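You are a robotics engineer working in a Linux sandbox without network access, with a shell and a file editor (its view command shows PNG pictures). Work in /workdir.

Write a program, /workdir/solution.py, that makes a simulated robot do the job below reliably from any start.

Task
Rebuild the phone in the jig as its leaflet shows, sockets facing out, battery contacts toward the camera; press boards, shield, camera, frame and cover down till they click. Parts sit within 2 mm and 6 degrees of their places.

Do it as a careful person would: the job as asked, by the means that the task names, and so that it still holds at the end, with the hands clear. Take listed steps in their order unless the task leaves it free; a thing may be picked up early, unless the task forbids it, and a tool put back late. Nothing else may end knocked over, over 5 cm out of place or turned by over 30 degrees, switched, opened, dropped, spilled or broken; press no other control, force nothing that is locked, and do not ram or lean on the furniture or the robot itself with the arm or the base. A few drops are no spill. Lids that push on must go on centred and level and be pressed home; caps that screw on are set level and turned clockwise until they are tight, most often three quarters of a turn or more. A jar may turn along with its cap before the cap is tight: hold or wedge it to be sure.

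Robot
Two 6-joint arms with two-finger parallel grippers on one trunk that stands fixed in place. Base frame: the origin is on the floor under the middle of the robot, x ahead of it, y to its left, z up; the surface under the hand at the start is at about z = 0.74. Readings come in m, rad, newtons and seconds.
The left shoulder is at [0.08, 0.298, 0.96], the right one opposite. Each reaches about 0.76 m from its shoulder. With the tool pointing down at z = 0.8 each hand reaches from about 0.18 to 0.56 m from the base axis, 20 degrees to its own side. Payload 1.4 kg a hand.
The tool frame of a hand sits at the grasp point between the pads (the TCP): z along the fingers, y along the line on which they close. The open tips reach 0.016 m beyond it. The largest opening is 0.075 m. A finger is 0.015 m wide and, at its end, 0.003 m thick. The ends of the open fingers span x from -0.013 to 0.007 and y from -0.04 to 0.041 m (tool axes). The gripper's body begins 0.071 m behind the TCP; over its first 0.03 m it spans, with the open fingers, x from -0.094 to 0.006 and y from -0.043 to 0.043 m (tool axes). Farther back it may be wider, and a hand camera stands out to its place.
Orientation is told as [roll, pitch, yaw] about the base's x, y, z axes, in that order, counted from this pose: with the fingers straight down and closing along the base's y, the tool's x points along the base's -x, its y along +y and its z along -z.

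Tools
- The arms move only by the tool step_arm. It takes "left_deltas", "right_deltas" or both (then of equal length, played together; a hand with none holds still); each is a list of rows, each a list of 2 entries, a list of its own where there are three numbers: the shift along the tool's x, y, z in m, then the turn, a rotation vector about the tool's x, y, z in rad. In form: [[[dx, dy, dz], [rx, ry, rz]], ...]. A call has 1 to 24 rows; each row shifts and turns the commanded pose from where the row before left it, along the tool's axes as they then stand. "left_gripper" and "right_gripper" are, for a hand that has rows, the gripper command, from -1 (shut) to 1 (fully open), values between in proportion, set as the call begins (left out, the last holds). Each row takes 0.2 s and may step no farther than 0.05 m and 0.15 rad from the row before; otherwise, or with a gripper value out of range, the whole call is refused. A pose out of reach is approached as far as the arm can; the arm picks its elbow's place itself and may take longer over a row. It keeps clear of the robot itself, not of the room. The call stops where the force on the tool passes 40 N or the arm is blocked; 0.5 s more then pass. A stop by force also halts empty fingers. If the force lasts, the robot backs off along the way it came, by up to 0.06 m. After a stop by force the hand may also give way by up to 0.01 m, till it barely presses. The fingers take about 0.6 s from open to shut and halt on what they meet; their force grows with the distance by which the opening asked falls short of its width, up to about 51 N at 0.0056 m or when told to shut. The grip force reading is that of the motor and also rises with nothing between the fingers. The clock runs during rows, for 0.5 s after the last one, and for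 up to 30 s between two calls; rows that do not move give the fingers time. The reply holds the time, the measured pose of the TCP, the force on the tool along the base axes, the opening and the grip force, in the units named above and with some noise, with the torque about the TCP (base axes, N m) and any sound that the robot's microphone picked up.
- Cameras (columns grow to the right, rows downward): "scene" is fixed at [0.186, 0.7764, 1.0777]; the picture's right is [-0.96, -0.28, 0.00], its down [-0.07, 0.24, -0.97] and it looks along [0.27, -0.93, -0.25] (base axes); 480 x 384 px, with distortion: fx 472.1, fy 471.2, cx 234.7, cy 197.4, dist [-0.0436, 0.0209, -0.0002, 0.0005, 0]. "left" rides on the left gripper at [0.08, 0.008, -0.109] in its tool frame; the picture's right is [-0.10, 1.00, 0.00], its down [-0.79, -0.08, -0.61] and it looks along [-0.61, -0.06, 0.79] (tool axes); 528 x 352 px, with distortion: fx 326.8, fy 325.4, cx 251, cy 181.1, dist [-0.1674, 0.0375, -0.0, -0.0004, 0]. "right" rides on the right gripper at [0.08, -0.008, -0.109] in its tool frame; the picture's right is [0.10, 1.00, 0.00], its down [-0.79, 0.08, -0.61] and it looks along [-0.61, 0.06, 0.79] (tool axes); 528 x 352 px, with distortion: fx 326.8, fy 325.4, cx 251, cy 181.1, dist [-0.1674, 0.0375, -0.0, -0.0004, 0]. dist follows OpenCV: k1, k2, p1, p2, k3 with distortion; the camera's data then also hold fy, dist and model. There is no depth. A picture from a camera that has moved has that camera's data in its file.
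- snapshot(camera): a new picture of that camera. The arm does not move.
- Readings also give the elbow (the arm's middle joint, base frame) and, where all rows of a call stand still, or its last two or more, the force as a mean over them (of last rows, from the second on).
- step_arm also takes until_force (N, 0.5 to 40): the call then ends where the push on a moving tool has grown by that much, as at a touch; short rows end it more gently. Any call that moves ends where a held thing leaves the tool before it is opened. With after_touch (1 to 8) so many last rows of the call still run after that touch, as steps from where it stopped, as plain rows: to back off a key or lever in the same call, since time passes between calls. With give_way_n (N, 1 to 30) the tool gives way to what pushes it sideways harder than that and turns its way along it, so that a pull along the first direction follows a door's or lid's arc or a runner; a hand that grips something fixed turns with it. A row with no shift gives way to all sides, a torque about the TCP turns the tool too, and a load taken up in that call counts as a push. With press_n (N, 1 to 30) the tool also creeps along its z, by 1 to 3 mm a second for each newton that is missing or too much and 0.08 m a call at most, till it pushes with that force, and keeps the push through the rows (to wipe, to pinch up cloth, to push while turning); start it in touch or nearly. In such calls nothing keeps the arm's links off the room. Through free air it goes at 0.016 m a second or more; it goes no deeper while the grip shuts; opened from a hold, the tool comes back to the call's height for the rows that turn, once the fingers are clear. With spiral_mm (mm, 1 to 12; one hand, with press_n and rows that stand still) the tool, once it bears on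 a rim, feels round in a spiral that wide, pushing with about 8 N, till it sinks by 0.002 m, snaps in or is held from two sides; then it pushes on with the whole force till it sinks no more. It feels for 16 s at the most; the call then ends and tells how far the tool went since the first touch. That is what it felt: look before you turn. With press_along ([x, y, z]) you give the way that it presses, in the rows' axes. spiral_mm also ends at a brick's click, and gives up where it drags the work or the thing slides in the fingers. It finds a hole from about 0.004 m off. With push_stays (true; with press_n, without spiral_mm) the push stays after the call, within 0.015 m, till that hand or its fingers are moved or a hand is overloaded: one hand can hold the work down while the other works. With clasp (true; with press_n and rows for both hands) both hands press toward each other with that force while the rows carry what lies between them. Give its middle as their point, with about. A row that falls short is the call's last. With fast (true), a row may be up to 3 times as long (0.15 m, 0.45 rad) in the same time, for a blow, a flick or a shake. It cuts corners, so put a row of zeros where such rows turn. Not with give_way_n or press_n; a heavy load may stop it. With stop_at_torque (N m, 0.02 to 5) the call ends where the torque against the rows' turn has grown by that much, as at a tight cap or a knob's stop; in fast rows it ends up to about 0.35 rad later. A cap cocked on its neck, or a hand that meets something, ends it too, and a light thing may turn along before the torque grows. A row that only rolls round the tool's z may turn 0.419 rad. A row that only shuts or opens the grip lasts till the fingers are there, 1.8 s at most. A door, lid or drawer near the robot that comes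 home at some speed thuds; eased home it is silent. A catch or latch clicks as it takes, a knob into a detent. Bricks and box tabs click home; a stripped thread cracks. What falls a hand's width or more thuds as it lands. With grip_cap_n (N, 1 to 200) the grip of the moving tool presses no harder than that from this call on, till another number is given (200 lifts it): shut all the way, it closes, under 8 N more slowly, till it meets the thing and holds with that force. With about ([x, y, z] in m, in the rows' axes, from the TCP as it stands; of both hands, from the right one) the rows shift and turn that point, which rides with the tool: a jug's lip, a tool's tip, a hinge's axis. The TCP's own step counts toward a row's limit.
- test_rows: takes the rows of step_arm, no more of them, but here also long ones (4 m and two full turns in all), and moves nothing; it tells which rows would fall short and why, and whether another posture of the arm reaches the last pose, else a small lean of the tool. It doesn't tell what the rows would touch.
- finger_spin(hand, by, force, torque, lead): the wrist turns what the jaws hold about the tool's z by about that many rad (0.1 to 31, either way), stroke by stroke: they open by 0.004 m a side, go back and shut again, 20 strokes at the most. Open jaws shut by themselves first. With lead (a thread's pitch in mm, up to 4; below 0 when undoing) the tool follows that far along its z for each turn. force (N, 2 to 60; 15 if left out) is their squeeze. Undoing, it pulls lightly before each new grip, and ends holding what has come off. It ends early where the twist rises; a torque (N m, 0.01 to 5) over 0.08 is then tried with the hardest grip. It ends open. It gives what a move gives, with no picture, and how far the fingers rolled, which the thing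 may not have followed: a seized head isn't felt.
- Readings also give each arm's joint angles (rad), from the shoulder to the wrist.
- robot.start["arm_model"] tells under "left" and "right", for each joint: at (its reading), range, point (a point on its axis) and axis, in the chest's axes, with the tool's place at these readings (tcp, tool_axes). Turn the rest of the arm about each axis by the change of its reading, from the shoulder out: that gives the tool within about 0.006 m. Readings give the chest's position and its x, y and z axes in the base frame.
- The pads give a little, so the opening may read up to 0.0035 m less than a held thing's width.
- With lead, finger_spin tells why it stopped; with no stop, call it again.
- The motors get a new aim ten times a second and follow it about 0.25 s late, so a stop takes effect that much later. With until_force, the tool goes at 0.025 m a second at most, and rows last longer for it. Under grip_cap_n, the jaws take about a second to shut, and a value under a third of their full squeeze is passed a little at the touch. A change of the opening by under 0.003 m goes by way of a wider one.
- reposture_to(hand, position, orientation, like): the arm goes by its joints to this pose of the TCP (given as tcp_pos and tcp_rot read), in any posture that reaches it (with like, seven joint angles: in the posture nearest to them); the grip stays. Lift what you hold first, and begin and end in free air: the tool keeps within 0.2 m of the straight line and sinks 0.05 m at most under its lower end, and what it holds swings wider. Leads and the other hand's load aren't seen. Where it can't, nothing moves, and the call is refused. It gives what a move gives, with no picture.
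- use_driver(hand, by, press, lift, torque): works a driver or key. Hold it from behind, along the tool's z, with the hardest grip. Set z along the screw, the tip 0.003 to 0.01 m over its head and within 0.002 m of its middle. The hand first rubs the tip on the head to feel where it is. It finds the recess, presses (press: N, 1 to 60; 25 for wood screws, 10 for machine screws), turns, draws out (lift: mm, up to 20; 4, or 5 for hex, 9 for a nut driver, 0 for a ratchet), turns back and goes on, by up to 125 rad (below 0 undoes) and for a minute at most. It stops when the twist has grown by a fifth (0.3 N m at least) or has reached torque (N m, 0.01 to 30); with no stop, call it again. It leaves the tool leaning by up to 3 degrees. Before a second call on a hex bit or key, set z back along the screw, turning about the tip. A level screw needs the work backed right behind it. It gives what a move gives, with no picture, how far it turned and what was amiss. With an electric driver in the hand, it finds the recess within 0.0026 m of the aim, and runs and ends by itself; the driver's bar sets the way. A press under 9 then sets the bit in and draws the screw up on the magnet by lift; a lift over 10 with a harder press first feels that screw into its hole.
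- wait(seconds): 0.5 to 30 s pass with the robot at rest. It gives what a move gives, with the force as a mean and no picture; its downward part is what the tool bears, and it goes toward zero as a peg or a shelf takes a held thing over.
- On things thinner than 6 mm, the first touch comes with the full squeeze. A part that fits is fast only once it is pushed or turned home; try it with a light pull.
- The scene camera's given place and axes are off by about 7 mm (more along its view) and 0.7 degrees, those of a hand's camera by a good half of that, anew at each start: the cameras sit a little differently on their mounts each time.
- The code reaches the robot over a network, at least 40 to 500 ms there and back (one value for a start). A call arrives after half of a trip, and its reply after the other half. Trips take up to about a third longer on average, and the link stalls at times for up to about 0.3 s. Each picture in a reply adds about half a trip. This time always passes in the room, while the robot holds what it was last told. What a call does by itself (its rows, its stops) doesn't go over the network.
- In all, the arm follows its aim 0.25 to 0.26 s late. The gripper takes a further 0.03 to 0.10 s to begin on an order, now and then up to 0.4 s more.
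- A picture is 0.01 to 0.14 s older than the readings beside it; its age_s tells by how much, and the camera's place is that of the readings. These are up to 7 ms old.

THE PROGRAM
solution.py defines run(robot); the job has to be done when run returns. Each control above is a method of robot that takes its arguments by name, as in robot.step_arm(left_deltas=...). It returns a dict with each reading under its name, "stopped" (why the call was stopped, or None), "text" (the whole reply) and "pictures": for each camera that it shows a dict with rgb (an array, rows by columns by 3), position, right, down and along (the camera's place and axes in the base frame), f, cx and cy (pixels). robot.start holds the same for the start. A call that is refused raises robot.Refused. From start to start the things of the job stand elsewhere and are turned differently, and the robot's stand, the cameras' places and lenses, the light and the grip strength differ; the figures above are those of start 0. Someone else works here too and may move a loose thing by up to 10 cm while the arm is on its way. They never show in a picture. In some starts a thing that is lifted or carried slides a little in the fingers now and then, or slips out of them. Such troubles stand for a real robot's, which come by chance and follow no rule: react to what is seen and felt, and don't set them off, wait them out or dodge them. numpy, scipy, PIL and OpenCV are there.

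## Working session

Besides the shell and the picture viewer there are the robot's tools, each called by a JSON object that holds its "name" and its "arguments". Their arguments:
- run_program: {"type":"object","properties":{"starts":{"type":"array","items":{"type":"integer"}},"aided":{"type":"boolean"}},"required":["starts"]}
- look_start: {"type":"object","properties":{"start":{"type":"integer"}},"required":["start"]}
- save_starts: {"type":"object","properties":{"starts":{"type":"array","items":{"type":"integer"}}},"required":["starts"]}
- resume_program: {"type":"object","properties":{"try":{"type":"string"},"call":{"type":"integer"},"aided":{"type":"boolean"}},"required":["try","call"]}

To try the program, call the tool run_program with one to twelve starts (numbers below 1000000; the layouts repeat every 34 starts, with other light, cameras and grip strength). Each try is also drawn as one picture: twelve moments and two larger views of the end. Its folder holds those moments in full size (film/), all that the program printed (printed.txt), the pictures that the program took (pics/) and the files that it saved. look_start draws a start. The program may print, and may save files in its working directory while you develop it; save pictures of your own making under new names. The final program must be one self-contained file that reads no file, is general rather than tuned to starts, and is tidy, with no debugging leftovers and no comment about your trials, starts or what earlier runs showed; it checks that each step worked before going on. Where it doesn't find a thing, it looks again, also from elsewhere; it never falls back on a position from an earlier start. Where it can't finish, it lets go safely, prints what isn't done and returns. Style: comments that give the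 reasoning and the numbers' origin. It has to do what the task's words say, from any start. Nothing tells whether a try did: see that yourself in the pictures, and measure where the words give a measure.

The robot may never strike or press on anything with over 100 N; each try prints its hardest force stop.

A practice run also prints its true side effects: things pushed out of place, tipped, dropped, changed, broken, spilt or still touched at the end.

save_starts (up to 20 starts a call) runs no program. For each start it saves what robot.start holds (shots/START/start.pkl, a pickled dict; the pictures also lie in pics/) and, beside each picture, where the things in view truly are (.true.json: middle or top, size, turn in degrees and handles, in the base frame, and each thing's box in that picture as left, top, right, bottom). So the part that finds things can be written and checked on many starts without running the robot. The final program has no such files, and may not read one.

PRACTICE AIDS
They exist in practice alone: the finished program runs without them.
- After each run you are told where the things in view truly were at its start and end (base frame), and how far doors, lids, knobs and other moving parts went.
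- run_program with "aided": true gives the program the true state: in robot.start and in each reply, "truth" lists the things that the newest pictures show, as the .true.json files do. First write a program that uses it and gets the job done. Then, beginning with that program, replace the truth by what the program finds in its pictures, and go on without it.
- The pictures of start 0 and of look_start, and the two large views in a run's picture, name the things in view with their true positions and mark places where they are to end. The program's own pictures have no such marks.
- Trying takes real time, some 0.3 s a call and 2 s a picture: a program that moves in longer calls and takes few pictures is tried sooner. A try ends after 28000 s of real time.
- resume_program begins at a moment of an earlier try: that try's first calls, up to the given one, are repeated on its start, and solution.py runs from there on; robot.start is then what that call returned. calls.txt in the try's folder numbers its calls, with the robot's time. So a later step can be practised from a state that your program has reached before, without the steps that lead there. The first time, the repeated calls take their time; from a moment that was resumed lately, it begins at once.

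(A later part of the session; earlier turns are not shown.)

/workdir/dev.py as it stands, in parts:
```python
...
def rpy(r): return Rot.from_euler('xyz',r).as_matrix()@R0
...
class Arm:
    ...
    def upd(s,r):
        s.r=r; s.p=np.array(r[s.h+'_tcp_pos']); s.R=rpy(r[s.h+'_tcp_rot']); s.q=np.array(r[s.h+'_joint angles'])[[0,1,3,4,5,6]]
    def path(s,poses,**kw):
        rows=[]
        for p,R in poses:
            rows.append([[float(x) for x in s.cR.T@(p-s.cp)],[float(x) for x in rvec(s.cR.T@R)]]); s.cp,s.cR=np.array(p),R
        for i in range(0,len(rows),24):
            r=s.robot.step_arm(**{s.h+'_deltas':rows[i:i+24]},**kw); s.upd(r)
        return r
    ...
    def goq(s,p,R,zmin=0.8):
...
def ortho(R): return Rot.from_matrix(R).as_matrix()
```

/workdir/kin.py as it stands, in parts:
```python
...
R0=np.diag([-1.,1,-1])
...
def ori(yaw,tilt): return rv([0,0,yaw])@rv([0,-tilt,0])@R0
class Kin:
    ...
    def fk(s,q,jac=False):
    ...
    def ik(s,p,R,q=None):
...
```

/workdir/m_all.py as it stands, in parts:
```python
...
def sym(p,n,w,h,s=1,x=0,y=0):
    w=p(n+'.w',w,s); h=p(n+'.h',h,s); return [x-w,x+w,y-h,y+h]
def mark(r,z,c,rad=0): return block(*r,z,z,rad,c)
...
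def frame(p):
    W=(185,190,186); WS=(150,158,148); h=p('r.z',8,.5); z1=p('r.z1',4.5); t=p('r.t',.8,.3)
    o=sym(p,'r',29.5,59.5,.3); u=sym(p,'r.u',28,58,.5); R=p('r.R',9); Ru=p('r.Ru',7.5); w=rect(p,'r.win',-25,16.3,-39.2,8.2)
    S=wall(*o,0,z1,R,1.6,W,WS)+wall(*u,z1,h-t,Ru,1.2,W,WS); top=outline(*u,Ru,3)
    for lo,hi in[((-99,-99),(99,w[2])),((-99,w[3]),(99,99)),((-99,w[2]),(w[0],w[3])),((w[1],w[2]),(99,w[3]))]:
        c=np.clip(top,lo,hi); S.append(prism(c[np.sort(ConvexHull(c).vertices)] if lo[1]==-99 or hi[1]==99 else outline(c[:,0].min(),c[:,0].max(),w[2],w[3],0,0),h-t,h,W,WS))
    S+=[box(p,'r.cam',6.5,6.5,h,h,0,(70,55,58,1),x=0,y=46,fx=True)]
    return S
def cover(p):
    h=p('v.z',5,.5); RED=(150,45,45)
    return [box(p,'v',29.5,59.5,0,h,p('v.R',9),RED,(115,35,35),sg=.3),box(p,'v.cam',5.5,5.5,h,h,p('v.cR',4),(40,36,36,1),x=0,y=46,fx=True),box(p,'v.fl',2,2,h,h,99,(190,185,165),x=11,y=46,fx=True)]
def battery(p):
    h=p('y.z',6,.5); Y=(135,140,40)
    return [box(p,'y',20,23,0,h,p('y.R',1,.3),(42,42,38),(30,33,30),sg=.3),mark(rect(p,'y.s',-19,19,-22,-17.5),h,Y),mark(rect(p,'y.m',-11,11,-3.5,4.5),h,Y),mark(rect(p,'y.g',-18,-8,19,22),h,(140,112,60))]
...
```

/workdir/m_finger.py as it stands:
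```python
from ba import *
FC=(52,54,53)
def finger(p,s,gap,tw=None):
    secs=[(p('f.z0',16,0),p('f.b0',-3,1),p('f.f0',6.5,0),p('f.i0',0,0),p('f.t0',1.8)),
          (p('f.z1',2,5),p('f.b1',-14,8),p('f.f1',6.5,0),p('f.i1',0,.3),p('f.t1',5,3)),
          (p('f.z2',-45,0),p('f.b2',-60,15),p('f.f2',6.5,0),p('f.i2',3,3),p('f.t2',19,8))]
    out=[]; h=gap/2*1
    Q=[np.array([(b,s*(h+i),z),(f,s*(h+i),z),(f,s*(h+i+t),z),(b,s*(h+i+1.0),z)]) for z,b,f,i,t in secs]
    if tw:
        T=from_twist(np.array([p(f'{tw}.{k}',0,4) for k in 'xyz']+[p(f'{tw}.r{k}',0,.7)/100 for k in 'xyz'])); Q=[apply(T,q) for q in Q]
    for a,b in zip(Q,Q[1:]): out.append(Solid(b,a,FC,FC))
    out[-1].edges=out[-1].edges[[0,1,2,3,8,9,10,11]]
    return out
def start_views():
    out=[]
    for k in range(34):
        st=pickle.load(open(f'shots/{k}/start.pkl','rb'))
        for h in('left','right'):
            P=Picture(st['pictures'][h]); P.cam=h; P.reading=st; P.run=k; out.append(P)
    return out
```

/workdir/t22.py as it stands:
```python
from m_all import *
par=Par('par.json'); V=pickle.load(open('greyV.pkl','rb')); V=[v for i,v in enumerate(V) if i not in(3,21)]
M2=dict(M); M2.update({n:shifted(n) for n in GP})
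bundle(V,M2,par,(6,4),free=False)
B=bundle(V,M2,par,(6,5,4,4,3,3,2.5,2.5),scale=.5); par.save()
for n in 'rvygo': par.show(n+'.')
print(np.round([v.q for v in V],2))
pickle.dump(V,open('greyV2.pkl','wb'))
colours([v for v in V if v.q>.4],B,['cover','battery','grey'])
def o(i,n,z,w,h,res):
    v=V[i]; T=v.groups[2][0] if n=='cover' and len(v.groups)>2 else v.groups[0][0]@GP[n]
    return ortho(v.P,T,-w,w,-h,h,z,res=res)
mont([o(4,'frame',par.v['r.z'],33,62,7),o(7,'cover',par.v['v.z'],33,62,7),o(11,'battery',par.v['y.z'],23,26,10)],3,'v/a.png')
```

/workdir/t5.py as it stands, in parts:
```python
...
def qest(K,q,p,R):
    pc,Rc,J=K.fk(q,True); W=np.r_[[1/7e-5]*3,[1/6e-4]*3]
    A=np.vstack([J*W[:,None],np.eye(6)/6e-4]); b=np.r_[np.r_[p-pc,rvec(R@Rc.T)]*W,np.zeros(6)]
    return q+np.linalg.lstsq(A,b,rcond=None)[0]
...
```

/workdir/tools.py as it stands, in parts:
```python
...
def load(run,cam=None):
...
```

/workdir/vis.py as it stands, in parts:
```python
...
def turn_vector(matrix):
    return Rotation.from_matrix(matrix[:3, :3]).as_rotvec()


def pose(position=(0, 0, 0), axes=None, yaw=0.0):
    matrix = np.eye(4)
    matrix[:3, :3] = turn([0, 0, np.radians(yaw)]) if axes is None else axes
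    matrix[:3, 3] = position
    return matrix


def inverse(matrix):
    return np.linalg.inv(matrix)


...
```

View /workdir/v/a.png

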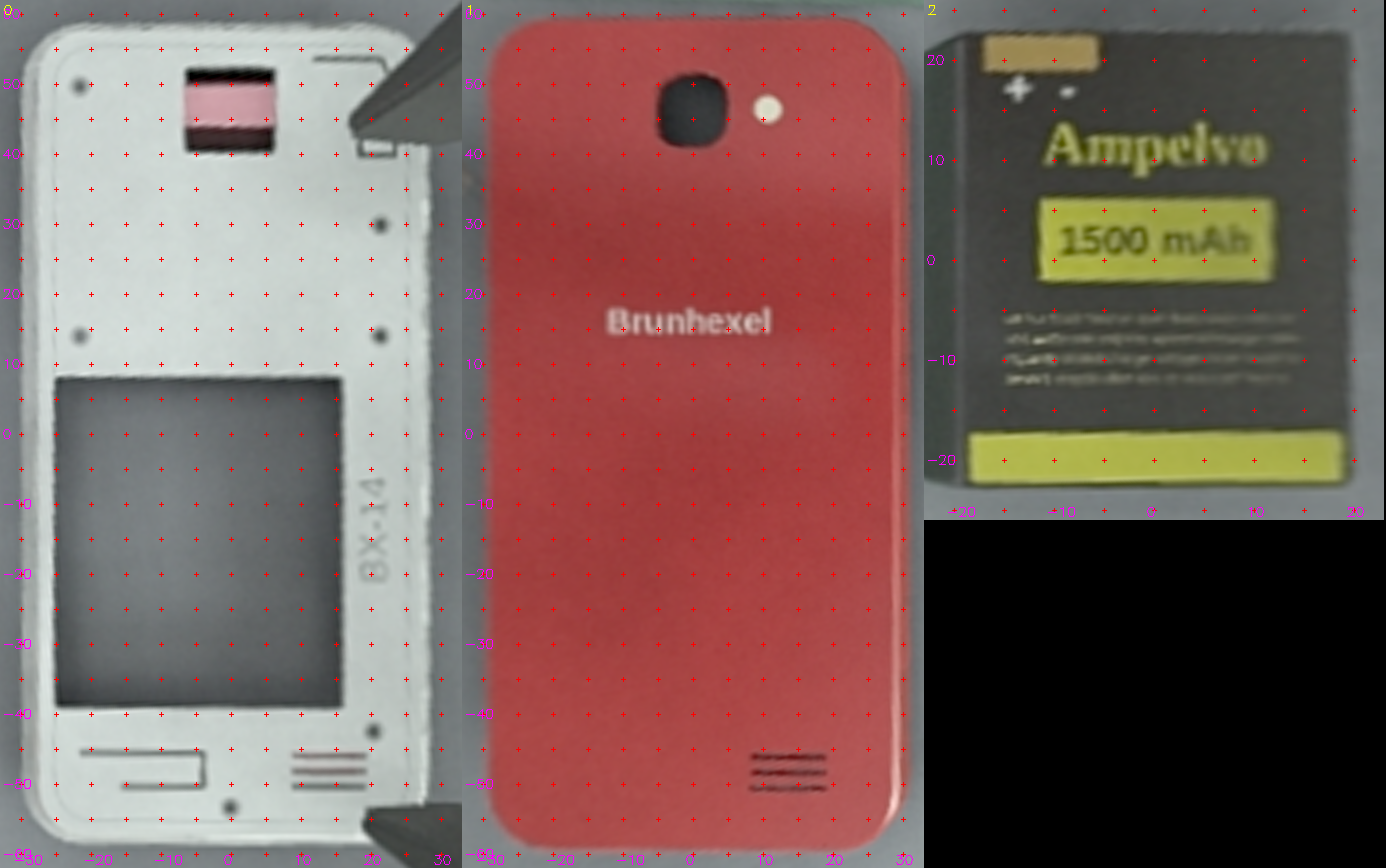

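```bash
cd /workdir; python - <<'E'
s=open('m_all.py').read()
s=s.replace("""x=0,y=46,fx=True)]
    return S
def cover""","""x=0,y=46,fx=True)]
    r=p('r.dr',.9,.3)
    for k,(x,y) in enumerate([(-21.6,49.8),(-21.6,14),(21.4,29.9),(21.4,14),(20.4,-42.4),(0,-53.2)]):
        x=p(f'r.d{k}.x',x); y=p(f'r.d{k}.y',y); S+=[mark([x-r,x+r,y-r,y+r],h,(70,72,70))]
    x=p('r.s.x',14);y=p('r.s.y',-48.2); S+=[mark(sym(p,'r.s',5.3,.4,.3,x,y+i*p('r.s.d',2.25,.3)),h,(65,60,60)) for i in(-1,0,1)]
    return S
def cover""")
s=s.replace("""x=11,y=46,fx=True)]""","""x=11,y=46,fx=True)]+[mark(sym(p,'v.s',5.3,.4,.3,p('v.s.x',13.8),p('v.s.y',-48.3)+i*p('v.s.d',2.25,.3)),h,(50,22,22)) for i in(-1,0,1)]""").replace("RED,(115,35,35)","RED,(95,34,32)")
open('m_all.py','w').write(s)
E
python t22.py | sed -n 10,16p
cat > t23.py <<'E'
from m_all import *
from kin import Kin
from dev import rpy
from scipy.optimize import least_squares
par=Par('par.json')
def data(files,run):
    out=[]
    for f,Tw in files:
        for v in pickle.load(open(f,'rb')):
            if v.P.run in run and v.q>0.4: out.append((v.P,Tw@inverse(v.groups[0][0])@v.groups[1][0]))
    return out
sets=[data([('jigV2.pkl',pose([523,48,764],yaw=-90)),('whiteV3.pkl',pose([463,238,740],yaw=-121))],['005_start0','006_start0']),
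      data([('greyV2.pkl',pose([484,-64,740],yaw=-72))],['007_start30']),
      data([('greyV2.pkl',pose([505,-277,740],yaw=-73)),('jigV2.pkl',pose([523,-102,764],yaw=-90))],['007_start28'])]
np.set_printoptions(linewidth=200,suppress=True,precision=1)
for D in sets:
    P=D[0][0]; h=P.cam; st=pickle.load(open(f'runs/{P.run}/log.pkl','rb'))[0][2]; K=Kin(st,h)
    A=[];b=[]
    print(P.run,'q | dq(mrad) | dp dr')
    for P,T in D:
        r=P.reading; q=np.array(r[h+'_joint angles'])[[0,1,3,4,5,6]]; p,R,J=K.fk(q,True); R=rpy(r[h+'_tcp_rot']); p=np.array(r[h+'_tcp_pos'])
        e=np.r_[T[:3,3]/1000-p,turn_vector(T[:3,:3]@R.T)]
        dq=np.linalg.solve(J,e)
        if len(A)%2==0: print(np.array2string(q,precision=2),dq*1000,e*1000)
        A.append(J);b.append(e)
    W=np.array([1,1,1,.2,.2,.2])[:,None]
    x=np.linalg.lstsq(np.vstack([W*a for a in A]),np.concatenate([W[:,0]*e for e in b]),rcond=None)[0]
    print('const',x*1000,'res',np.std([e-a@x for a,e in zip(A,b)],0)*1000)
E
python t23.py
```

```text
R 2.5 q 0.535 rms 0.206
r.z=7.45 r.z1=4.43 r.t=0.42 r.w=29.55 r.h=59.71 r.u.w=28.17 r.u.h=58.28 r.R=8.79 r.Ru=7.27 r.win.l=-25.57 r.win.r=15.88 r.win.n=-39.12 r.win.f=8.10 r.cam.x=-0.31 r.cam.y=46.37 r.cam.w=6.57 r.cam.h=6.02 r.dr=0.96 r.d0.x=-21.87 r.d0.y=49.97 r.d1.x=-21.90 r.d1.y=14.28 r.d2.x=21.18 r.d2.y=30.05 r.d3.x=21.15 r.d3.y=14.22 r.d4.x=20.05 r.d4.y=-42.30 r.d5.x=-0.47 r.d5.y=-53.22 r.s.x=13.64 r.s.y=-47.99 r.s.d=2.22 r.s.w=5.32 r.s.h=0.30
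v.z=4.27 v.R=8.96 v.w=29.40 v.h=59.55 v.cR=4.03 v.cam.x=0.13 v.cam.y=46.51 v.cam.w=5.35 v.cam.h=5.35 v.fl.x=11.16 v.fl.y=46.68 v.fl.w=1.81 v.s.x=13.86 v.s.y=-48.21 v.s.d=2.21 v.s.w=5.43 v.s.h=0.30
y.z=5.94 y.R=0.84 y.w=19.69 y.h=22.77 y.s.l=-18.60 y.s.r=18.75 y.s.n=-22.23 y.s.f=-17.26 y.m.l=-11.50 y.m.r=11.67 y.m.n=-2.06 y.m.f=6.10 y.g.l=-17.07 y.g.r=-5.86 y.g.n=18.98 y.g.f=22.61
g.z=5.26 g.R=5.67 g.w=84.77 g.h=99.91 g.b.w=15.09 g.b.h=11.99
o.battery.x=-0.14 o.battery.y=-0.02 o.cover.x=0.15 o.cover.y=0.04 o.frame.x=0.07 o.frame.y=0.02
[0.51 0.57 0.58 0.52 0.47 0.61 0.51 0.54 0.45 0.57 0.44 0.51 0.56 0.53
005_start0 q | dq(mrad) | dp dr
[ 0.68  1.2   0.7   1.15  1.99 -1.77] [ -26.3   81.6 -143.1  124.1  -16.6  -30.7] [ 3.6 12.4 -8.1 36.6 67.  -3.2]
[0.54 0.93 1.15 0.74 1.76 0.5 ] [-22.2  48.3 -81.1  91.8 -20.4 -30. ] [  0.2  10.5  -4.7  24.3  60.6 -12.2]
[ 0.51  0.93  1.2   0.72  1.25 -0.83] [-21.   50.3 -81.3  99.4 -17.4 -29.3] [  0.1   9.9  -5.6  21.3  55.8 -10.5]
[0.29 0.91 1.25 0.92 1.15 1.68] [-18.1  50.2 -84.3  95.6 -15.2 -26. ] [ 0.9  6.6 -1.9  1.2 52.7 -6.6]
[ 0.1   0.65  1.84 -0.01  1.3  -0.34] [-11.1  34.  -61.3  88.6 -23.3 -14.2] [ -1.2   2.3  -6.5  -4.3  58.3 -14. ]
[ 0.15  0.84  1.42  0.86  1.23 -1.42] [-10.8  49.9 -85.6  99.4 -18.1 -21. ] [-1.6  2.1 -1.5 -8.6 58.7 -9.5]
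[0.14 0.8  1.53 0.56 2.12 1.09] [-16.4  43.1 -70.5  81.  -27.5 -22.8] [ -2.1   3.9  -5.6 -12.6  67.8  -9.2]
[ 0.3   0.75  1.57  0.74  1.25 -1.26] [-22.5  41.1 -67.3  88.7 -16.7 -25.3] [-0.6  7.6 -1.8  2.3 56.4 -2.8]
[0.29 0.75 1.61 0.63 2.15 1.27] [-19.8  36.2 -53.   62.3 -20.9 -30.6] [-2.   6.4 -5.   1.6 64.6 -8.6]
[ 0.11  0.77  1.5   0.78  1.53 -0.42] [-15.6  43.7 -77.9  87.6 -24.9 -17.1] [ -0.4   3.    0.4 -17.4  54.9  -3.5]
[-0.15  0.88  1.35  1.01  1.43  0.86] [ -2.8  53.5 -97.   95.  -26.  -13.6] [  1.9  -2.4   3.3 -34.4  44.8  -7.9]
[ 0.17  0.45  2.25 -0.21  1.35 -0.27] [-22.   32.6 -49.6  77.5 -26.5 -23.2] [ -0.5   5.6  -7.2   2.1  55.8 -12. ]
[ 0.24  0.55  1.91  0.62  1.24 -1.33] [-17.9  37.3 -57.   79.5 -20.8 -25.7] [-1.2  3.6 -1.3 -6.6 54.5 -7.8]
[0.23 0.55 1.97 0.44 2.14 1.19] [-21.7  33.2 -51.8  65.9 -26.5 -29.8] [-1.7  4.8 -3.8 -6.5 66.5 -8. ]
const [-17.5  40.5 -66.6  81.3 -22.3 -22.1] res [3.  2.9 1.  5.3 4.2 2.9]
007_start30 q | dq(mrad) | dp dr
[ 0.62  0.77  1.64 -0.03  1.78  0.21] [-23.1  38.6 -64.9  92.  -21.   -8.6] [  3.4  -9.3 -10.7 -31.2  60.5  -2.6]
[ 0.59  1.02  0.99  0.82  1.39 -0.57] [ -16.5   57.5 -101.1  108.4   -4.6   -7.9] [  0.2  -9.7  -4.6 -33.3  53.9  -7.7]
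[0.41 1.09 0.9  1.13 1.32 1.66] [ -11.2   70.8 -128.4  119.3    2.5   -1.5] [  0.7  -6.3  -3.  -26.5  55.4  -9.8]
[ 0.41  0.95  1.14  0.8   1.33 -0.74] [ -9.7  52.7 -90.5  97.2   2.1  -1.3] [ -1.2  -6.3  -3.9 -25.6  53.3  -9. ]
[ 0.59  0.94  1.23  0.94  1.81 -1.81] [-20.8  39.4 -58.7  69.2  -5.1  -1.9] [  1.2 -10.5  -5.3 -23.9  44.5 -18.7]
[ 0.59  0.47  2.21 -0.29  1.77  0.21] [-24.9  34.7 -42.5  66.9 -12.7 -11.8] [  2.7  -9.3 -10.9 -33.1  51.8  -7.8]
[0.53 0.79 1.42 0.84 1.59 0.21] [-15.5  41.6 -67.5  80.8   0.   -6.3] [  0.8  -7.4  -0.6 -28.3  47.2  -9.3]
[ 0.46  0.64  1.75  0.62  0.89 -1.37] [-15.3  36.3 -57.6  84.4   4.7  -5.4] [  0.9  -7.4  -2.9 -31.3  51.  -11.8]
[ 0.78  0.66  1.71  0.77  1.82 -1.62] [-29.   27.3 -31.3  50.5  -5.9 -12.8] [  3.1 -11.8  -4.1 -30.5  39.4 -16.6]
const [-17.2  31.8 -46.9  65.9  -3.7  -5.5] res [ 2.3  2.6  1.3  7.9 12.7  4.1]
007_start28 q | dq(mrad) | dp dr
[ 0.16  0.72  1.57  0.4   1.5  -0.11] [ -2.2  12.6 -25.9  35.8  -0.9 -15.2] [-0.9 -1.7 -0.7 -9.1 20.3 11.9]
[ 0.22  0.88  1.29  1.    1.39 -1.65] [ -8.   18.6 -33.2  35.8 -11.3 -22.2] [ 0.4 -1.6 -0.4  7.8 19.5 13.5]
[-0.01  1.12  0.79  1.13  1.54 -0.29] [ -3.   29.2 -54.2  42.3  -8.7 -15.7] [-0.  -0.7 -0.4  7.3 16.7 13.5]
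[-0.    0.44  2.06  0.22  1.44 -0.27] [ -2.5  10.3 -20.4  29.6  -5.2 -16.5] [-0.3 -0.8 -0.3 -2.  17.3 14.5]
[0.42 0.88 1.24 0.61 1.75 0.38] [ -2.1  17.1 -29.4  33.6  -8.5 -20.9] [ -1.2  -1.1  -1.9 -10.7  22.6  20.2]
[ 0.35  0.91  1.22  0.72  0.93 -1.13] [ -1.1  18.7 -26.   37.    4.9 -17.8] [ -1.6  -2.3  -3.9 -14.8  15.   11.3]
[0.22 0.92 1.2  0.98 1.32 1.78] [  0.1  26.4 -45.8  46.4   6.3 -17.8] [ -0.9  -1.   -1.9 -11.7  20.7  17.1]
const [ -1.4  14.5 -24.   28.7  -2.2 -15.4] res [1.3 1.3 0.9 5.3 3.2 2.9]
```

```bash
cd /workdir; cat solution.py t4.py t5.py; cat t6.py; grep -c . runs/008_start0/calls.txt
```

```text
import sys; sys.path.insert(0,'/workdir')
from dev import *
def run(robot):
    robot=Log(robot)
    L=Arm(robot,'left');Rr=Arm(robot,'right')
    Rr.goq([0.2,-0.45,0.95],ori(0,0))
    L.goq([0.56,0.05,0.83],ori(0,0.6))
    q0,_=L.k.ik(L.cp,L.cR,L.q); D=[]
    def cmd(q,n=1):
        t=time.time()
        r=L.path([(lambda a:(a[0],ortho(a[1])))(L.k.fk(q))]*n)
        D.append((q.copy(),L.q.copy(),L.p.copy(),L.R.copy(),r['left_force'],r['t']))
    cmd(q0)
    for j in range(6):
        q=q0.copy()
        for d in [0.03]+[-0.003]*14+[0.003]*14+[-0.03]:
            q[j]+=d; cmd(q)
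    for i in range(5): 
        r=robot.wait(seconds=2); L.upd(r); print(L.p)
    pickle.dump(D,open('fr.pkl','wb'))
    robot.save()
from dev import *
import cv2
def plot(series,w=320,h=260,title=''):
    im=np.full((h,w,3),255,np.uint8)
    A=np.vstack([np.array(s) for s in series]); lo=A.min(0);hi=A.max(0)+1e-9
    for k,s in enumerate(series):
        p=((np.array(s)-lo)/(hi-lo)*[w-30,-(h-40)]+[15,h-10]).astype(int)
        cv2.polylines(im,[p],False,[(255,0,0),(0,0,255),(0,160,0),(0,0,0)][k%4],1)
        for x in p: cv2.circle(im,tuple(x),2,[(255,0,0),(0,0,255),(0,160,0),(0,0,0)][k%4],-1)
    cv2.putText(im,f'{title} x {lo[0]:.1f}..{hi[0]:.1f} y {lo[1]:.1f}..{hi[1]:.1f}',(2,12),0,0.4,(0,0,0),1)
    return im
if __name__=='__main__':
  from mont import mont
  ims=[]
  for s in [0,5]:
    D=pickle.load(open(f'runs/008_start{s}/fr.pkl','rb')); it=pickle.load(open(f'runs/008_start{s}/log.pkl','rb')); K=Kin(it[0][2],'left')
    Q=[]
    for qc,q,p,R,f,t in D:
        pc,Rc,J=K.fk(q,True); W=np.r_[[1/7e-5]*3,[1/6e-4]*3]
        A=np.vstack([J*W[:,None],np.eye(6)/6e-4]); b=np.r_[np.r_[p-pc,rvec(R@Rc.T)]*W,np.zeros(6)]
        Q.append(q+np.linalg.lstsq(A,b,rcond=None)[0])
    Q=np.array(Q);C=np.array([d[0] for d in D]); print(C[0])
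    for j in range(6):
        sl=slice(1+30*j,31+30*j)
        ims.append(plot([np.c_[C[sl,j]-C[0,j],Q[sl,j]-C[0,j]]*1000],title=f'j{j}'))
    print(np.round((Q-C)[::10]*1000,1))
  mont(ims,6,'v/a.png',1,['']*12)
from dev import *
import sys
np.set_printoptions(linewidth=200,suppress=True,formatter={'float':lambda x:f'{x:6.1f}'})
def qest(K,q,p,R):
    pc,Rc,J=K.fk(q,True); W=np.r_[[1/7e-5]*3,[1/6e-4]*3]
    A=np.vstack([J*W[:,None],np.eye(6)/6e-4]); b=np.r_[np.r_[p-pc,rvec(R@Rc.T)]*W,np.zeros(6)]
    return q+np.linalg.lstsq(A,b,rcond=None)[0]
if __name__=='__main__':
  s=0
  D=pickle.load(open(f'runs/008_start{s}/fr.pkl','rb')); it=pickle.load(open(f'runs/008_start{s}/log.pkl','rb')); K=Kin(it[0][2],'left')
  C0=D[0][0]
  for i,(qc,q,p,R,f,t) in enumerate(D[:122]):
    Q=qest(K,q,p,R); pc,Rc=K.fk(qc)
    if i%2==1 or i>90: print(f'{i:3d}',f'{(qc-C0).sum()*1000:5.0f}',(Q-C0)*1000,(p-pc)*1000,np.array(f))
from tools import *
Ps=load('005_start0')
ims=[]
for i in [8,10,12]:
    P=Ps[i]; T=inverse(P.pose)@truth_pose(P.truth['stripped grey chassis'])
    ims.append(ortho(P,T,-65,65,-100,100,4,5,10))
mont(ims,3,'v/a.png')
188
```

```bash
cd /workdir; python t4.py; python t5.py | awk 'NR<=50' | cut -c1-130
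```

```text
[0.5143805  0.90272175 1.18048303 0.52124005 1.85224087 0.43644132]
[[ -3.7 -14.6   7.    4.1  -7.4  -5.5]
 [  4.4  -9.4   1.7   0.8  -1.8  -2.9]
 [ -2.5  -7.9  -0.    2.5  -0.1  -3.2]
 [  5.9  -8.   -0.6   5.1  -0.4  -1.8]
 [  1.6  16.4  -8.8  10.4  -0.6  -1.4]
 [  2.   12.5  -1.5   1.7  -0.1  -1.1]
 [  0.5  14.    1.8   7.8  -0.6  -1.5]
 [  3.3   7.5  -3.1  10.4   0.   -0.6]
 [ -0.1   6.1   0.2   4.3  -1.7  -1. ]
 [  0.1   5.1   8.3   4.   -1.3  -1.2]
 [  0.3   5.6  -2.7   6.9  -1.7  -0.9]
 [ -0.7   5.4   5.1  -6.   -2.5  -1.6]
 [  0.8   4.3  -4.2  17.2  -0.4  -1. ]
 [  0.4   4.2  -4.2   6.4   7.2  -0.9]
 [  0.2   4.2  -4.4   3.1  -4.9  -0.2]
 [  0.3   4.3   1.   -6.5   6.6  -0.3]
 [  1.    2.9   2.   -2.4   6.3  14.3]
 [  0.6   3.2  -0.    0.9   4.6  -4.1]
 [ -1.2   2.7  -2.2   6.2   4.4   6.6]]
[0.51410208 0.90361966 1.17937412 0.52137792 1.85222253 0.43624265]
[[ -1.6 -21.1  23.1   0.3  -7.3  -3.6]
 [  6.2  -9.6   0.8   3.5   0.9  -0. ]
 [ -1.8  -8.9  -0.7   4.1   1.8  -0. ]
 [  9.5  -7.3  -3.4   3.5   1.9  -1.5]
 [  0.7  12.4  -4.3   4.9   1.2  -0.6]
 [  0.8   9.1   0.5  -1.9   1.2  -0.8]
 [  1.5  11.8   4.2  -2.7  -0.8  -0.6]
 [  0.1  12.    2.7  -6.5  -0.1  -0.6]
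 [ -0.4  11.5   2.2  -6.7  -2.6  -0.6]
 [ -0.4  12.    2.6   3.4  -2.5  -0.7]
 [ -0.2   9.1   7.4  -7.4  -2.5  -1.2]
 [ -0.5   9.4   5.4   0.4  -2.6  -1.2]
 [ -0.2   9.1   4.5  12.   -2.2  -1.4]
 [  1.4   8.    3.    3.5  13.7  -0.4]
 [ -0.1   7.5   1.9   3.4  -2.7  -0.4]
 [  0.8   6.7   0.5   5.2   9.9   1.3]
 [  0.3   6.6  -0.7   5.6   6.8  11.4]
 [  1.3   6.3   0.9  -3.2   4.6  -3.2]
 [ -0.6   5.4   1.3   1.1   1.2   5.7]]
  1    30 [  26.5   -9.5    0.6    6.8   -6.7   -3.6] [  -0.1    1.2    4.2] [  -0.5    0.9   -0.1]
  3    24 [  22.0   -9.4    0.3    6.7   -7.6   -5.6] [  -0.5    0.3    4.2] [  -1.0    1.2    0.1]
  5    18 [  21.3   -9.4    0.4    1.7   -5.6   -4.9] [  -0.7   -2.5    4.7] [   0.7    0.2    1.4]
  7    12 [  18.1   -9.7    1.2    0.8   -2.3   -2.2] [  -1.2   -3.6    4.7] [   0.6   -0.1    0.4]
  9     6 [  12.1   -9.1    1.3    0.5   -2.1   -3.6] [  -1.1   -3.5    4.4] [   0.0   -0.6    1.5]
 11     0 [   6.0   -9.3    1.3    0.7   -1.8   -2.7] [  -1.1   -3.5    4.5] [  -0.2   -0.5    1.1]
 13    -6 [  -3.0   -8.7   -0.2    2.4   -2.4   -3.9] [  -0.4   -2.0    4.5] [   2.4   -2.5    1.0]
 15   -12 [  -7.2   -8.5    0.7    1.8   -0.2   -3.5] [  -0.8   -2.5    4.2] [  -1.3    1.2   -0.2]
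 17    -6 [  -4.6   -8.2   -0.4    2.6    0.0   -2.8] [   0.1   -0.8    4.3] [  -2.2    0.8    0.0]
 19     0 [  -3.1   -7.9   -0.8    2.6   -3.8   -2.0] [   1.1    0.7    4.2] [  -2.2    1.0   -0.5]
 21     6 [   4.5   -7.5   -0.4    2.6   -1.2   -1.7] [   0.7    0.4    3.9] [  -1.2    1.1    0.2]
 23    12 [   6.7   -7.4    3.4   -2.5   -0.7   -1.8] [   1.7    2.4    3.1] [  -2.4    1.4    0.0]
 25    18 [  14.8   -8.0    2.0    1.1   -0.8   -0.6] [   0.9    1.5    3.5] [   0.5    0.6   -0.9]
 27    24 [  20.4   -6.6   -4.1   10.0   -0.4   -0.5] [   0.7    1.8    4.0] [   2.3   -1.8   -1.7]
 29    30 [  25.9   -5.9   -4.0    8.0   -0.1    0.2] [   1.1    2.0    3.8] [  -0.2   -0.3   -0.1]
 31    30 [   3.5   16.4   -0.5    2.8   -0.3   -0.8] [   0.3   -2.4    7.2] [  -6.7    5.0    0.2]
 33    24 [   2.9   20.0   -5.0    3.1   -0.9   -1.2] [   0.4   -2.1    3.5] [   1.9   -1.7    0.7]
 35    18 [   3.5   20.6   -5.5    7.4    0.4    0.2] [  -1.2   -1.5   -0.2] [  -6.1    3.7    1.0]
 37    12 [   2.7   20.1   -1.0   -4.5   -0.3   -0.8] [  -0.5   -1.5   -3.7] [  -0.6   -0.4   -0.1]
 39     6 [   2.2   19.3   -8.9   11.2   -0.5   -0.6] [  -2.1   -0.3   -5.2] [  -2.4    1.3   -0.7]
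 41     0 [   1.8   18.6   -4.5   -0.7    0.2   -0.6] [  -1.3   -0.3   -8.4] [   0.4   -1.2   -0.3]
 43    -6 [   1.8   17.2   -4.2    4.1    0.0   -1.4] [  -2.9    0.6  -11.4] [  -0.4    0.3   -1.4]
 45   -12 [   1.6   15.3   -5.1    4.2   -0.4   -1.9] [  -3.0    0.7  -13.4] [   1.1   -0.6   -1.2]
 47    -6 [   1.4   15.4   -5.7    2.5    0.6   -1.4] [  -1.8    0.3   -9.8] [   4.2   -2.4   -0.9]
 49     0 [   1.9   15.2   -2.5    2.8   -0.5   -1.1] [  -2.2   -0.0   -7.6] [   4.0   -2.0   -0.7]
 51     6 [   2.1   15.0    1.7   -3.8   -0.2   -1.0] [  -1.3   -0.6   -5.1] [   4.3   -2.1    0.2]
 53    12 [   2.8   15.7   -0.1    6.7    0.4   -0.2] [  -2.5   -0.3   -2.5] [  -2.6    0.7    1.2]
 55    18 [   1.6   16.4   -0.6    1.2    0.3   -0.6] [  -0.3   -0.8    1.0] [  -0.8    0.3    0.5]
 57    24 [   0.8   16.3    1.7    3.3   -0.7   -1.3] [  -0.4   -0.3    3.3] [  -3.1    2.7    0.5]
 59    30 [   1.0   16.5    1.7   -0.8   -0.1   -1.3] [   1.1   -1.2    6.8] [   2.0   -1.4    1.2]
 61    30 [   2.4    9.1   33.8   -6.3   -0.8   -1.5] [  -1.5   -0.7   -5.5] [   0.1   -0.3   -0.2]
 63    24 [   1.1    8.4   29.8   -1.0   -0.8   -0.6] [  -2.7    0.7   -6.2] [  -2.1    0.4   -1.1]
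 65    18 [   0.8    8.5   18.6    5.7   -0.5   -1.0] [  -2.6    0.9   -5.2] [  -1.7    1.2   -0.8]
 67    12 [   0.5    8.2   11.7    7.8   -0.3   -1.0] [  -2.6    1.2   -4.9] [  -3.0    1.4   -0.9]
 69     6 [   0.8    6.7    3.2   10.1    0.1   -1.4] [  -2.3    0.8   -3.5] [   3.9   -2.3   -1.0]
 71     0 [   0.2    7.7   -0.5   10.8   -0.6   -1.1] [  -3.0    1.5   -4.9] [  -2.4    1.8    0.0]
 73    -6 [   2.3    7.7   -4.6    7.4   -0.8   -0.8] [  -3.3    0.4   -5.3] [  -3.3    2.6    0.0]
 75   -12 [  -0.3    6.5   -7.0   -7.9   -0.6   -1.2] [  -0.4    0.3   -4.5] [   0.2   -0.7   -1.3]
 77    -6 [   0.1    5.8   -5.4   -4.0   -1.3   -1.3] [  -0.1   -0.1   -3.0] [   3.7   -2.5    0.5]
 79     0 [   0.5    6.9    4.2   -5.1   -0.7   -1.4] [  -1.0    0.2   -4.7] [   3.7   -1.7   -0.3]
 81     6 [   0.2    7.1    2.1    3.9   -1.8   -0.9] [  -0.8    0.0   -2.9] [   1.2   -0.6    0.3]
 83    12 [   0.7    7.1    9.5    0.8   -1.8   -1.0] [  -0.7   -0.3   -3.0] [   0.4    0.3   -0.2]
 85    18 [  -0.2    6.8   15.0   -1.8   -2.4   -0.9] [   0.2   -0.4   -2.6] [   5.1   -3.0    0.8]
 87    24 [   0.4    7.7   29.0    0.5   -1.8   -0.9] [  -2.6    0.9   -5.7] [  -3.9    1.9   -0.3]
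 89    30 [   0.1    7.4   30.7   -2.9   -1.9   -0.5] [  -0.7   -0.0   -3.9] [   2.8   -2.2    0.5]
 91    30 [   0.8    5.6    3.5   27.4   -2.7   -0.9] [  -1.5   -0.2   -4.0] [   3.1   -1.4   -1.4]
 92    27 [   0.6    5.8    4.3   26.7   -2.3   -1.4] [  -2.1    0.4   -4.5] [  -0.3   -0.1   -0.8]
 93    24 [   0.9    6.2    3.3   26.7   -2.3   -1.4] [  -2.6    0.5   -4.7] [  -0.7    0.2   -1.5]
 94    21 [   0.2    5.8    1.5   26.4   -1.6   -1.1] [  -2.4    1.0   -4.1] [  -3.3    2.0   -0.3]
 95    18 [  -0.1    5.6    2.0   25.3   -1.5   -1.4] [  -2.8    1.4   -4.3] [  -1.6    1.2   -1.0]
```

View /workdir/v/a.png

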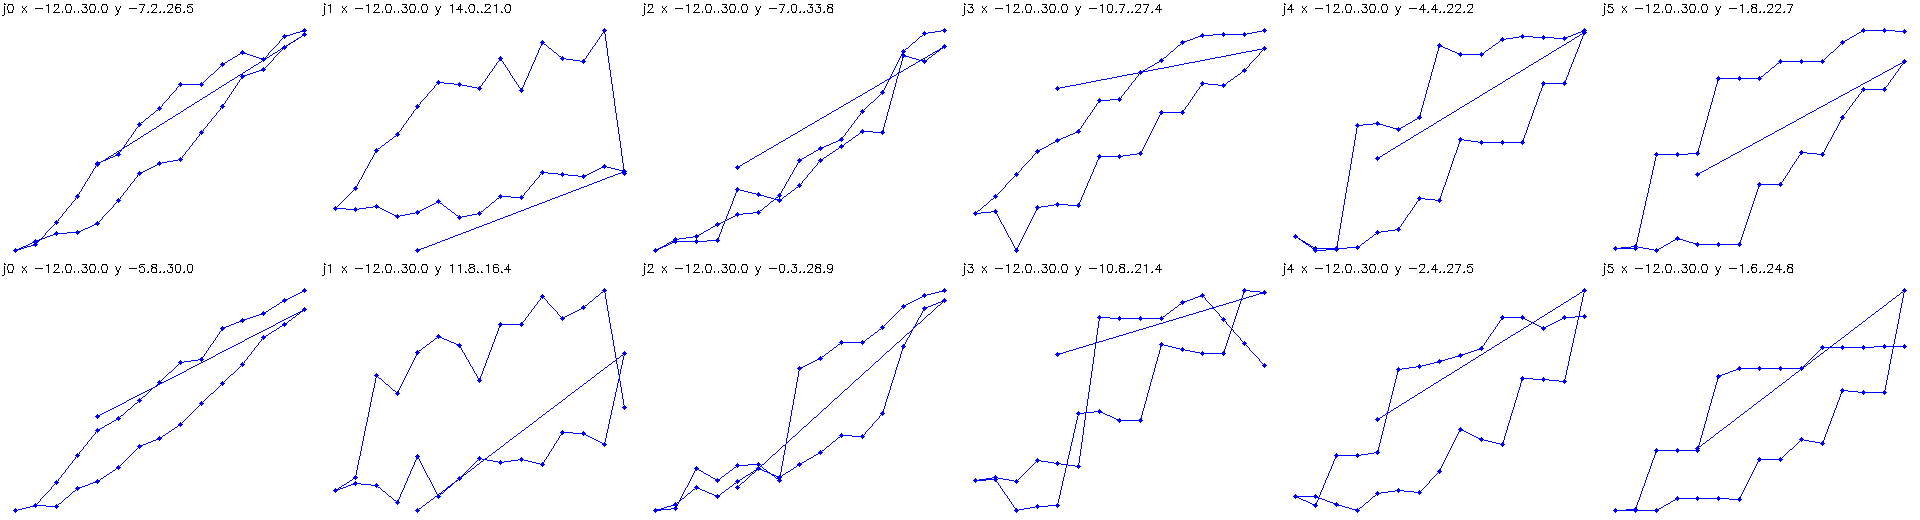

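```bash
cd /workdir; cat > solution.py <<'E'
import sys; sys.path.insert(0,'/workdir')
from dev import *
from t5 import qest
def run(robot):
    L=Arm(robot,'left');Rr=Arm(robot,'right')
    Rr.goq([0.2,-0.45,0.95],ori(0,0))
    p0=np.array([0.54,0.05,0.83]); R0=ori(0,0.6)
    L.goq(p0,R0)
    q0,_=L.k.ik(L.cp,L.cR,L.q)
    def show(tag): print(f'{tag:10s}',(L.p-p0)*1000,(qest(L.k,L.q,L.p,L.R)-q0)*1000,np.array(L.r['left_force']),L.r['t'])
    def cq(qs): L.path([(lambda a:(a[0],ortho(a[1])))(L.k.fk(q))for q in qs])
    for i in range(6): L.path([(p0,R0)]); show('zero')
    for i in range(2): L.path([(p0,R0)]*10); show('zero10')
    for i in range(2): L.upd(robot.wait(seconds=1)); show('wait')
    for i in range(6): L.path([(p0+[1e-4*(i%2),0,0],R0)]); show('tiny')
    for i in range(5):
        L.path([(p0+[0,0,z],R0) for z in [0.015,0.03,0.03,0.03]+list(np.linspace(0.025,0,10))]); show('down')
    for i in range(5):
        L.path([(p0+[0,0,z],R0) for z in [0.015,0.03,0.03,0.03]+list(np.linspace(0.025,0.005,8))+list(np.linspace(0.005,0,12))]); show('slowdown')
    A=np.array([8,35,10,12,12,12])*1e-3
    for i in range(5):
        cq([q0+A*(-1)**k*(1-k/23) for k in range(24)]); show('dither1')
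    for i in range(5):
        cq([q0+A*(-1)**(k//2)*(1-(k//2)/11) for k in range(24)]); show('dither2')
    for i in range(4):
        cq([q0+2*A*(-1)**k*(1-k/23) for k in range(24)]); show('dither3')
E
```

```text
(no output)
```

{"name": "run_program", "arguments": {"starts": [0,5], "aided": true}}

```text
start 0: the program crashed; ended at 123 s after 39 calls; force stops 0; side effects: none; picture: runs/009_start0/film.png
truly, at the start (base frame, m): blue earphone socket middle [0.48, 0.293, 0.756], turned -121.0 degrees; round gold buzzer motor middle [0.431, 0.211, 0.756], turned -121.0 degrees; black ringer speaker middle [0.4, 0.25, 0.756], turned -121.0 degrees; slim black battery middle [0.437, -0.091, 0.757], turned -30.0 degrees; teal logic board middle [0.521, 0.257, 0.756], turned -121.0 degrees; silver shield cover middle [0.494, 0.18, 0.753], turned -121.0 degrees; square camera module middle [0.455, 0.252, 0.758], turned -121.0 degrees; green port board middle [0.433, 0.305, 0.756], turned -121.0 degrees; white middle frame middle [0.549, -0.102, 0.755], turned -120.0 degrees; red back cover middle [0.502, -0.181, 0.755], turned -120.0 degrees; white parts board middle [0.463, 0.238, 0.747], turned -121.0 degrees; cracked display middle [0.453, 0.453, 0.756], turned -90.0 degrees; black spares board middle [0.453, 0.453, 0.747], turned -90.0 degrees; grey parts board middle [0.503, -0.129, 0.749], turned -120.0 degrees; stripped grey chassis middle [0.523, 0.048, 0.767], turned -90.0 degrees; red scrap tray middle [0.578, 0.438, 0.75], turned -90.0 degrees
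truly, at the end (base frame, m): blue earphone socket middle [0.48, 0.293, 0.756], turned -121.0 degrees; round gold buzzer motor middle [0.431, 0.211, 0.756], turned -121.0 degrees; black ringer speaker middle [0.4, 0.25, 0.756], turned -121.0 degrees; slim black battery middle [0.437, -0.091, 0.757], turned -30.0 degrees; teal logic board middle [0.521, 0.257, 0.756], turned -121.0 degrees; silver shield cover middle [0.494, 0.18, 0.753], turned -121.0 degrees; square camera module middle [0.455, 0.252, 0.758], turned -121.0 degrees; green port board middle [0.433, 0.305, 0.756], turned -121.0 degrees; white middle frame middle [0.549, -0.102, 0.755], turned -120.0 degrees; red back cover middle [0.502, -0.181, 0.755], turned -120.0 degrees; stripped grey chassis middle [0.523, 0.048, 0.767], turned -90.0 degrees; grey parts board middle [0.503, -0.129, 0.749], turned -120.0 degrees; white parts board middle [0.463, 0.238, 0.747], turned -121.0 degrees; phone rebuild leaflet middle [0.782, -0.071, 0.873], turned -96.0 degrees; red scrap tray middle [0.578, 0.438, 0.75], turned -90.0 degrees; cracked display middle [0.453, 0.453, 0.756], turned -90.0 degrees
3.5   -0.6] [   0.6   -0.5    0.8] 46.3
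slowdown   [   1.1   -2.0    7.1] [   1.2  -12.5   -2.5    2.2   -3.2   -0.3] [   0.7    0.7    2.0] 51.8
slowdown   [   1.1   -2.2    6.0] [   1.4  -11.4    0.4   -3.1   -3.3   -0.0] [   0.4   -0.2    1.4] 57.3
slowdown   [   1.5   -2.4    5.6] [   1.4   -9.1   -2.3   -2.5   -3.4   -0.0] [  -0.1   -0.6    1.6] 62.8
slowdown   [   1.4   -2.0    4.8] [   0.9   -8.6   -0.3   -3.9   -3.2   -0.4] [  -0.4    0.1    1.0] 68.3
dither1    [  -2.6    0.8   -8.1] [   0.9    7.2   18.2  -17.7   -1.3   -0.5] [   0.1   -0.9   -0.5] 73.8
dither1    [  -1.6    0.2   -4.5] [   0.9    3.5   11.1  -10.5   -0.1    3.1] [   0.5   -1.4   -0.2] 79.2
dither1    [  -2.4    1.1   -6.3] [   0.3    3.1   18.7  -15.9   -0.4    0.9] [  -0.6    0.4   -0.2] 84.7
dither1    [  -1.9    0.8   -5.5] [  -0.1    2.9   16.0  -14.4   -1.8    1.4] [  -2.1   -1.0   -0.6] 90.2
dither1    [  -1.3    1.1   -5.5] [  -1.1    3.8   15.0  -15.6   -1.4    1.6] [  -4.4    2.2   -0.1] 95.7
dither2    [  -1.7    0.7   -5.3] [   0.1    1.2   19.6  -19.1   -0.2    4.6] [   1.0   -0.4   -0.3] 101.2
dither2    [  -2.0    0.9   -6.5] [  -0.1    3.3   19.8  -19.3   -1.0    4.0] [   0.3    1.0   -0.3] 106.7
dither2    [  -2.2    0.6   -5.4] [  -0.1    1.4   18.5  -16.0   -3.3    2.6] [  -1.7    1.2    0.0] 112.2
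dither2    [  -1.3    0.6   -4.0] [  -0.4    0.1   16.6  -16.4   -1.2    3.2] [  -2.3    1.6    0.5] 117.7
dither2    [  -0.5   -0.2   -5.6] [  -0.4    4.1   16.9  -24.2   -3.7    1.3] [   0.2    0.1    0.1] 123.1
Traceback (most recent call last):
  File "solution.py", line 26, in run
    cq([q0+2*A*(-1)**k*(1-k/23) for k in range(24)]); show('dither3')
    ~~^^^^^^^^^^^^^^^^^^^^^^^^^^^^^^^^^^^^^^^^^^^^^^
  File "solution.py", line 11, in cq
    def cq(qs): L.path([(lambda a:(a[0],ortho(a[1])))(L.k.fk(q))for q in qs])
                ~~~~~~^^^^^^^^^^^^^^^^^^^^^^^^^^^^^^^^^^^^^^^^^^^^^^^^^^^^^^^
  File "/workdir/dev.py", line 25, in path
    r=s.robot.step_arm(**{s.h+'_deltas':rows[i:i+24]},**kw); s.upd(r)
Refused: row 2 steps farther than a row can; nothing moved

start 5: the program crashed; ended at 124 s after 39 calls; force stops 0; side effects: none; picture: runs/009_start5/film.png
truly, at the start (base frame, m): blue earphone socket middle [0.546, 0.3, 0.756], turned -123.0 degrees; round gold buzzer motor middle [0.494, 0.219, 0.756], turned -123.0 degrees; black ringer speaker middle [0.465, 0.259, 0.756], turned -123.0 degrees; slim black battery middle [0.504, -0.107, 0.757], turned -30.0 degrees; teal logic board middle [0.585, 0.262, 0.756], turned -123.0 degrees; silver shield cover middle [0.556, 0.186, 0.753], turned -123.0 degrees; square camera module middle [0.52, 0.26, 0.758], turned -123.0 degrees; green port board middle [0.5, 0.313, 0.756], turned -123.0 degrees; white middle frame middle [0.616, -0.119, 0.755], turned -120.0 degrees; red back cover middle [0.568, -0.198, 0.755], turned -120.0 degrees; white parts board middle [0.527, 0.245, 0.747], turned -123.0 degrees; cracked display middle [0.503, 0.453, 0.756], turned -90.0 degrees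; black spares board middle [0.503, 0.453, 0.747], turned -90.0 degrees; stripped grey chassis middle [0.573, 0.048, 0.767], turned -90.0 degrees; grey parts board middle [0.569, -0.145, 0.749], turned -120.0 degrees
truly, at the end (base frame, m): blue earphone socket middle [0.546, 0.3, 0.756], turned -123.0 degrees; round gold buzzer motor middle [0.494, 0.219, 0.756], turned -123.0 degrees; black ringer speaker middle [0.465, 0.259, 0.756], turned -123.0 degrees; slim black battery middle [0.504, -0.107, 0.757], turned -30.0 degrees; teal logic board middle [0.585, 0.262, 0.756], turned -123.0 degrees; silver shield cover middle [0.556, 0.186, 0.753], turned -123.0 degrees; square camera module middle [0.52, 0.26, 0.758], turned -123.0 degrees; green port board middle [0.5, 0.313, 0.756], turned -123.0 degrees; white middle frame middle [0.616, -0.119, 0.755], turned -120.0 degrees; red back cover middle [0.568, -0.198, 0.755], turned -120.0 degrees; stripped grey chassis middle [0.573, 0.048, 0.767], turned -90.0 degrees; grey parts board middle [0.569, -0.145, 0.749], turned -120.0 degrees; white parts board middle [0.527, 0.245, 0.747], turned -123.0 degrees; phone rebuild leaflet middle [0.846, 0.112, 0.873], turned -99.0 degrees; red scrap tray middle [0.628, 0.438, 0.75], turned -90.0 degrees; cracked display middle [0.503, 0.453, 0.756], turned -90.0 degrees
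1.4   -2.0] [  -0.6   -0.4    1.5] 46.3
slowdown   [   0.9   -0.9    7.1] [   0.4  -13.6   -1.0    3.3   -1.1   -2.2] [   0.3   -0.3    0.8] 51.8
slowdown   [   1.1   -0.8    7.3] [   0.1  -13.5   -2.0    4.3   -1.1   -2.3] [  -0.2    0.0    0.2] 57.3
slowdown   [   0.7   -0.8    5.7] [   0.7  -11.1   -0.6    2.7   -0.6   -2.2] [  -1.5    0.2    1.4] 62.8
slowdown   [   1.8   -2.1    6.1] [   1.7   -7.9   -6.7    2.3   -0.0   -0.4] [   1.0   -0.4    1.7] 68.3
dither1    [  -1.0    1.0   -6.8] [  -0.7   10.4    6.8   -9.7   -0.3   -0.6] [   0.0    0.7   -0.4] 73.8
dither1    [  -1.4    0.3   -5.9] [   1.0    4.7   15.1  -16.8    1.0    3.1] [   1.1   -0.2   -0.1] 79.3
dither1    [  -0.8    1.3   -5.9] [  -1.7    5.9   12.5  -14.7   -0.6    2.0] [   1.4    1.0   -0.7] 84.8
dither1    [  -0.4    0.4   -5.2] [  -0.6    5.4   11.7  -16.4   -0.8    2.5] [   1.7   -1.4   -0.1] 90.3
dither1    [  -0.8    0.8   -6.7] [  -1.0    5.6   17.7  -22.7   -1.6    1.3] [   3.1   -1.5    0.7] 95.8
dither2    [   1.4    0.0   -1.7] [  -1.0    2.1    5.9  -14.5    1.5    2.9] [   0.4   -1.4    0.3] 101.2
dither2    [  -1.4    1.3   -4.3] [  -1.5    3.7    8.6   -5.5   -1.6    3.4] [  -0.9    0.5    0.2] 106.8
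dither2    [   0.1    0.8   -6.1] [  -1.9   11.1    3.4   -9.5   -0.9    3.0] [   0.0   -0.9   -0.5] 112.2
dither2    [   0.2    0.6   -3.6] [  -0.8    2.4   11.7  -16.6    1.1    1.9] [   0.3   -0.4    0.0] 117.7
dither2    [  -0.3    0.5   -6.2] [  -0.8    7.9   10.9  -17.3   -0.3    3.3] [   3.9   -2.8   -0.7] 123.2
Traceback (most recent call last):
  File "solution.py", line 26, in run
    cq([q0+2*A*(-1)**k*(1-k/23) for k in range(24)]); show('dither3')
    ~~^^^^^^^^^^^^^^^^^^^^^^^^^^^^^^^^^^^^^^^^^^^^^^
  File "solution.py", line 11, in cq
    def cq(qs): L.path([(lambda a:(a[0],ortho(a[1])))(L.k.fk(q))for q in qs])
                ~~~~~~^^^^^^^^^^^^^^^^^^^^^^^^^^^^^^^^^^^^^^^^^^^^^^^^^^^^^^^
  File "/workdir/dev.py", line 25, in path
    r=s.robot.step_arm(**{s.h+'_deltas':rows[i:i+24]},**kw); s.upd(r)
Refused: row 2 steps farther than a row can; nothing moved
```

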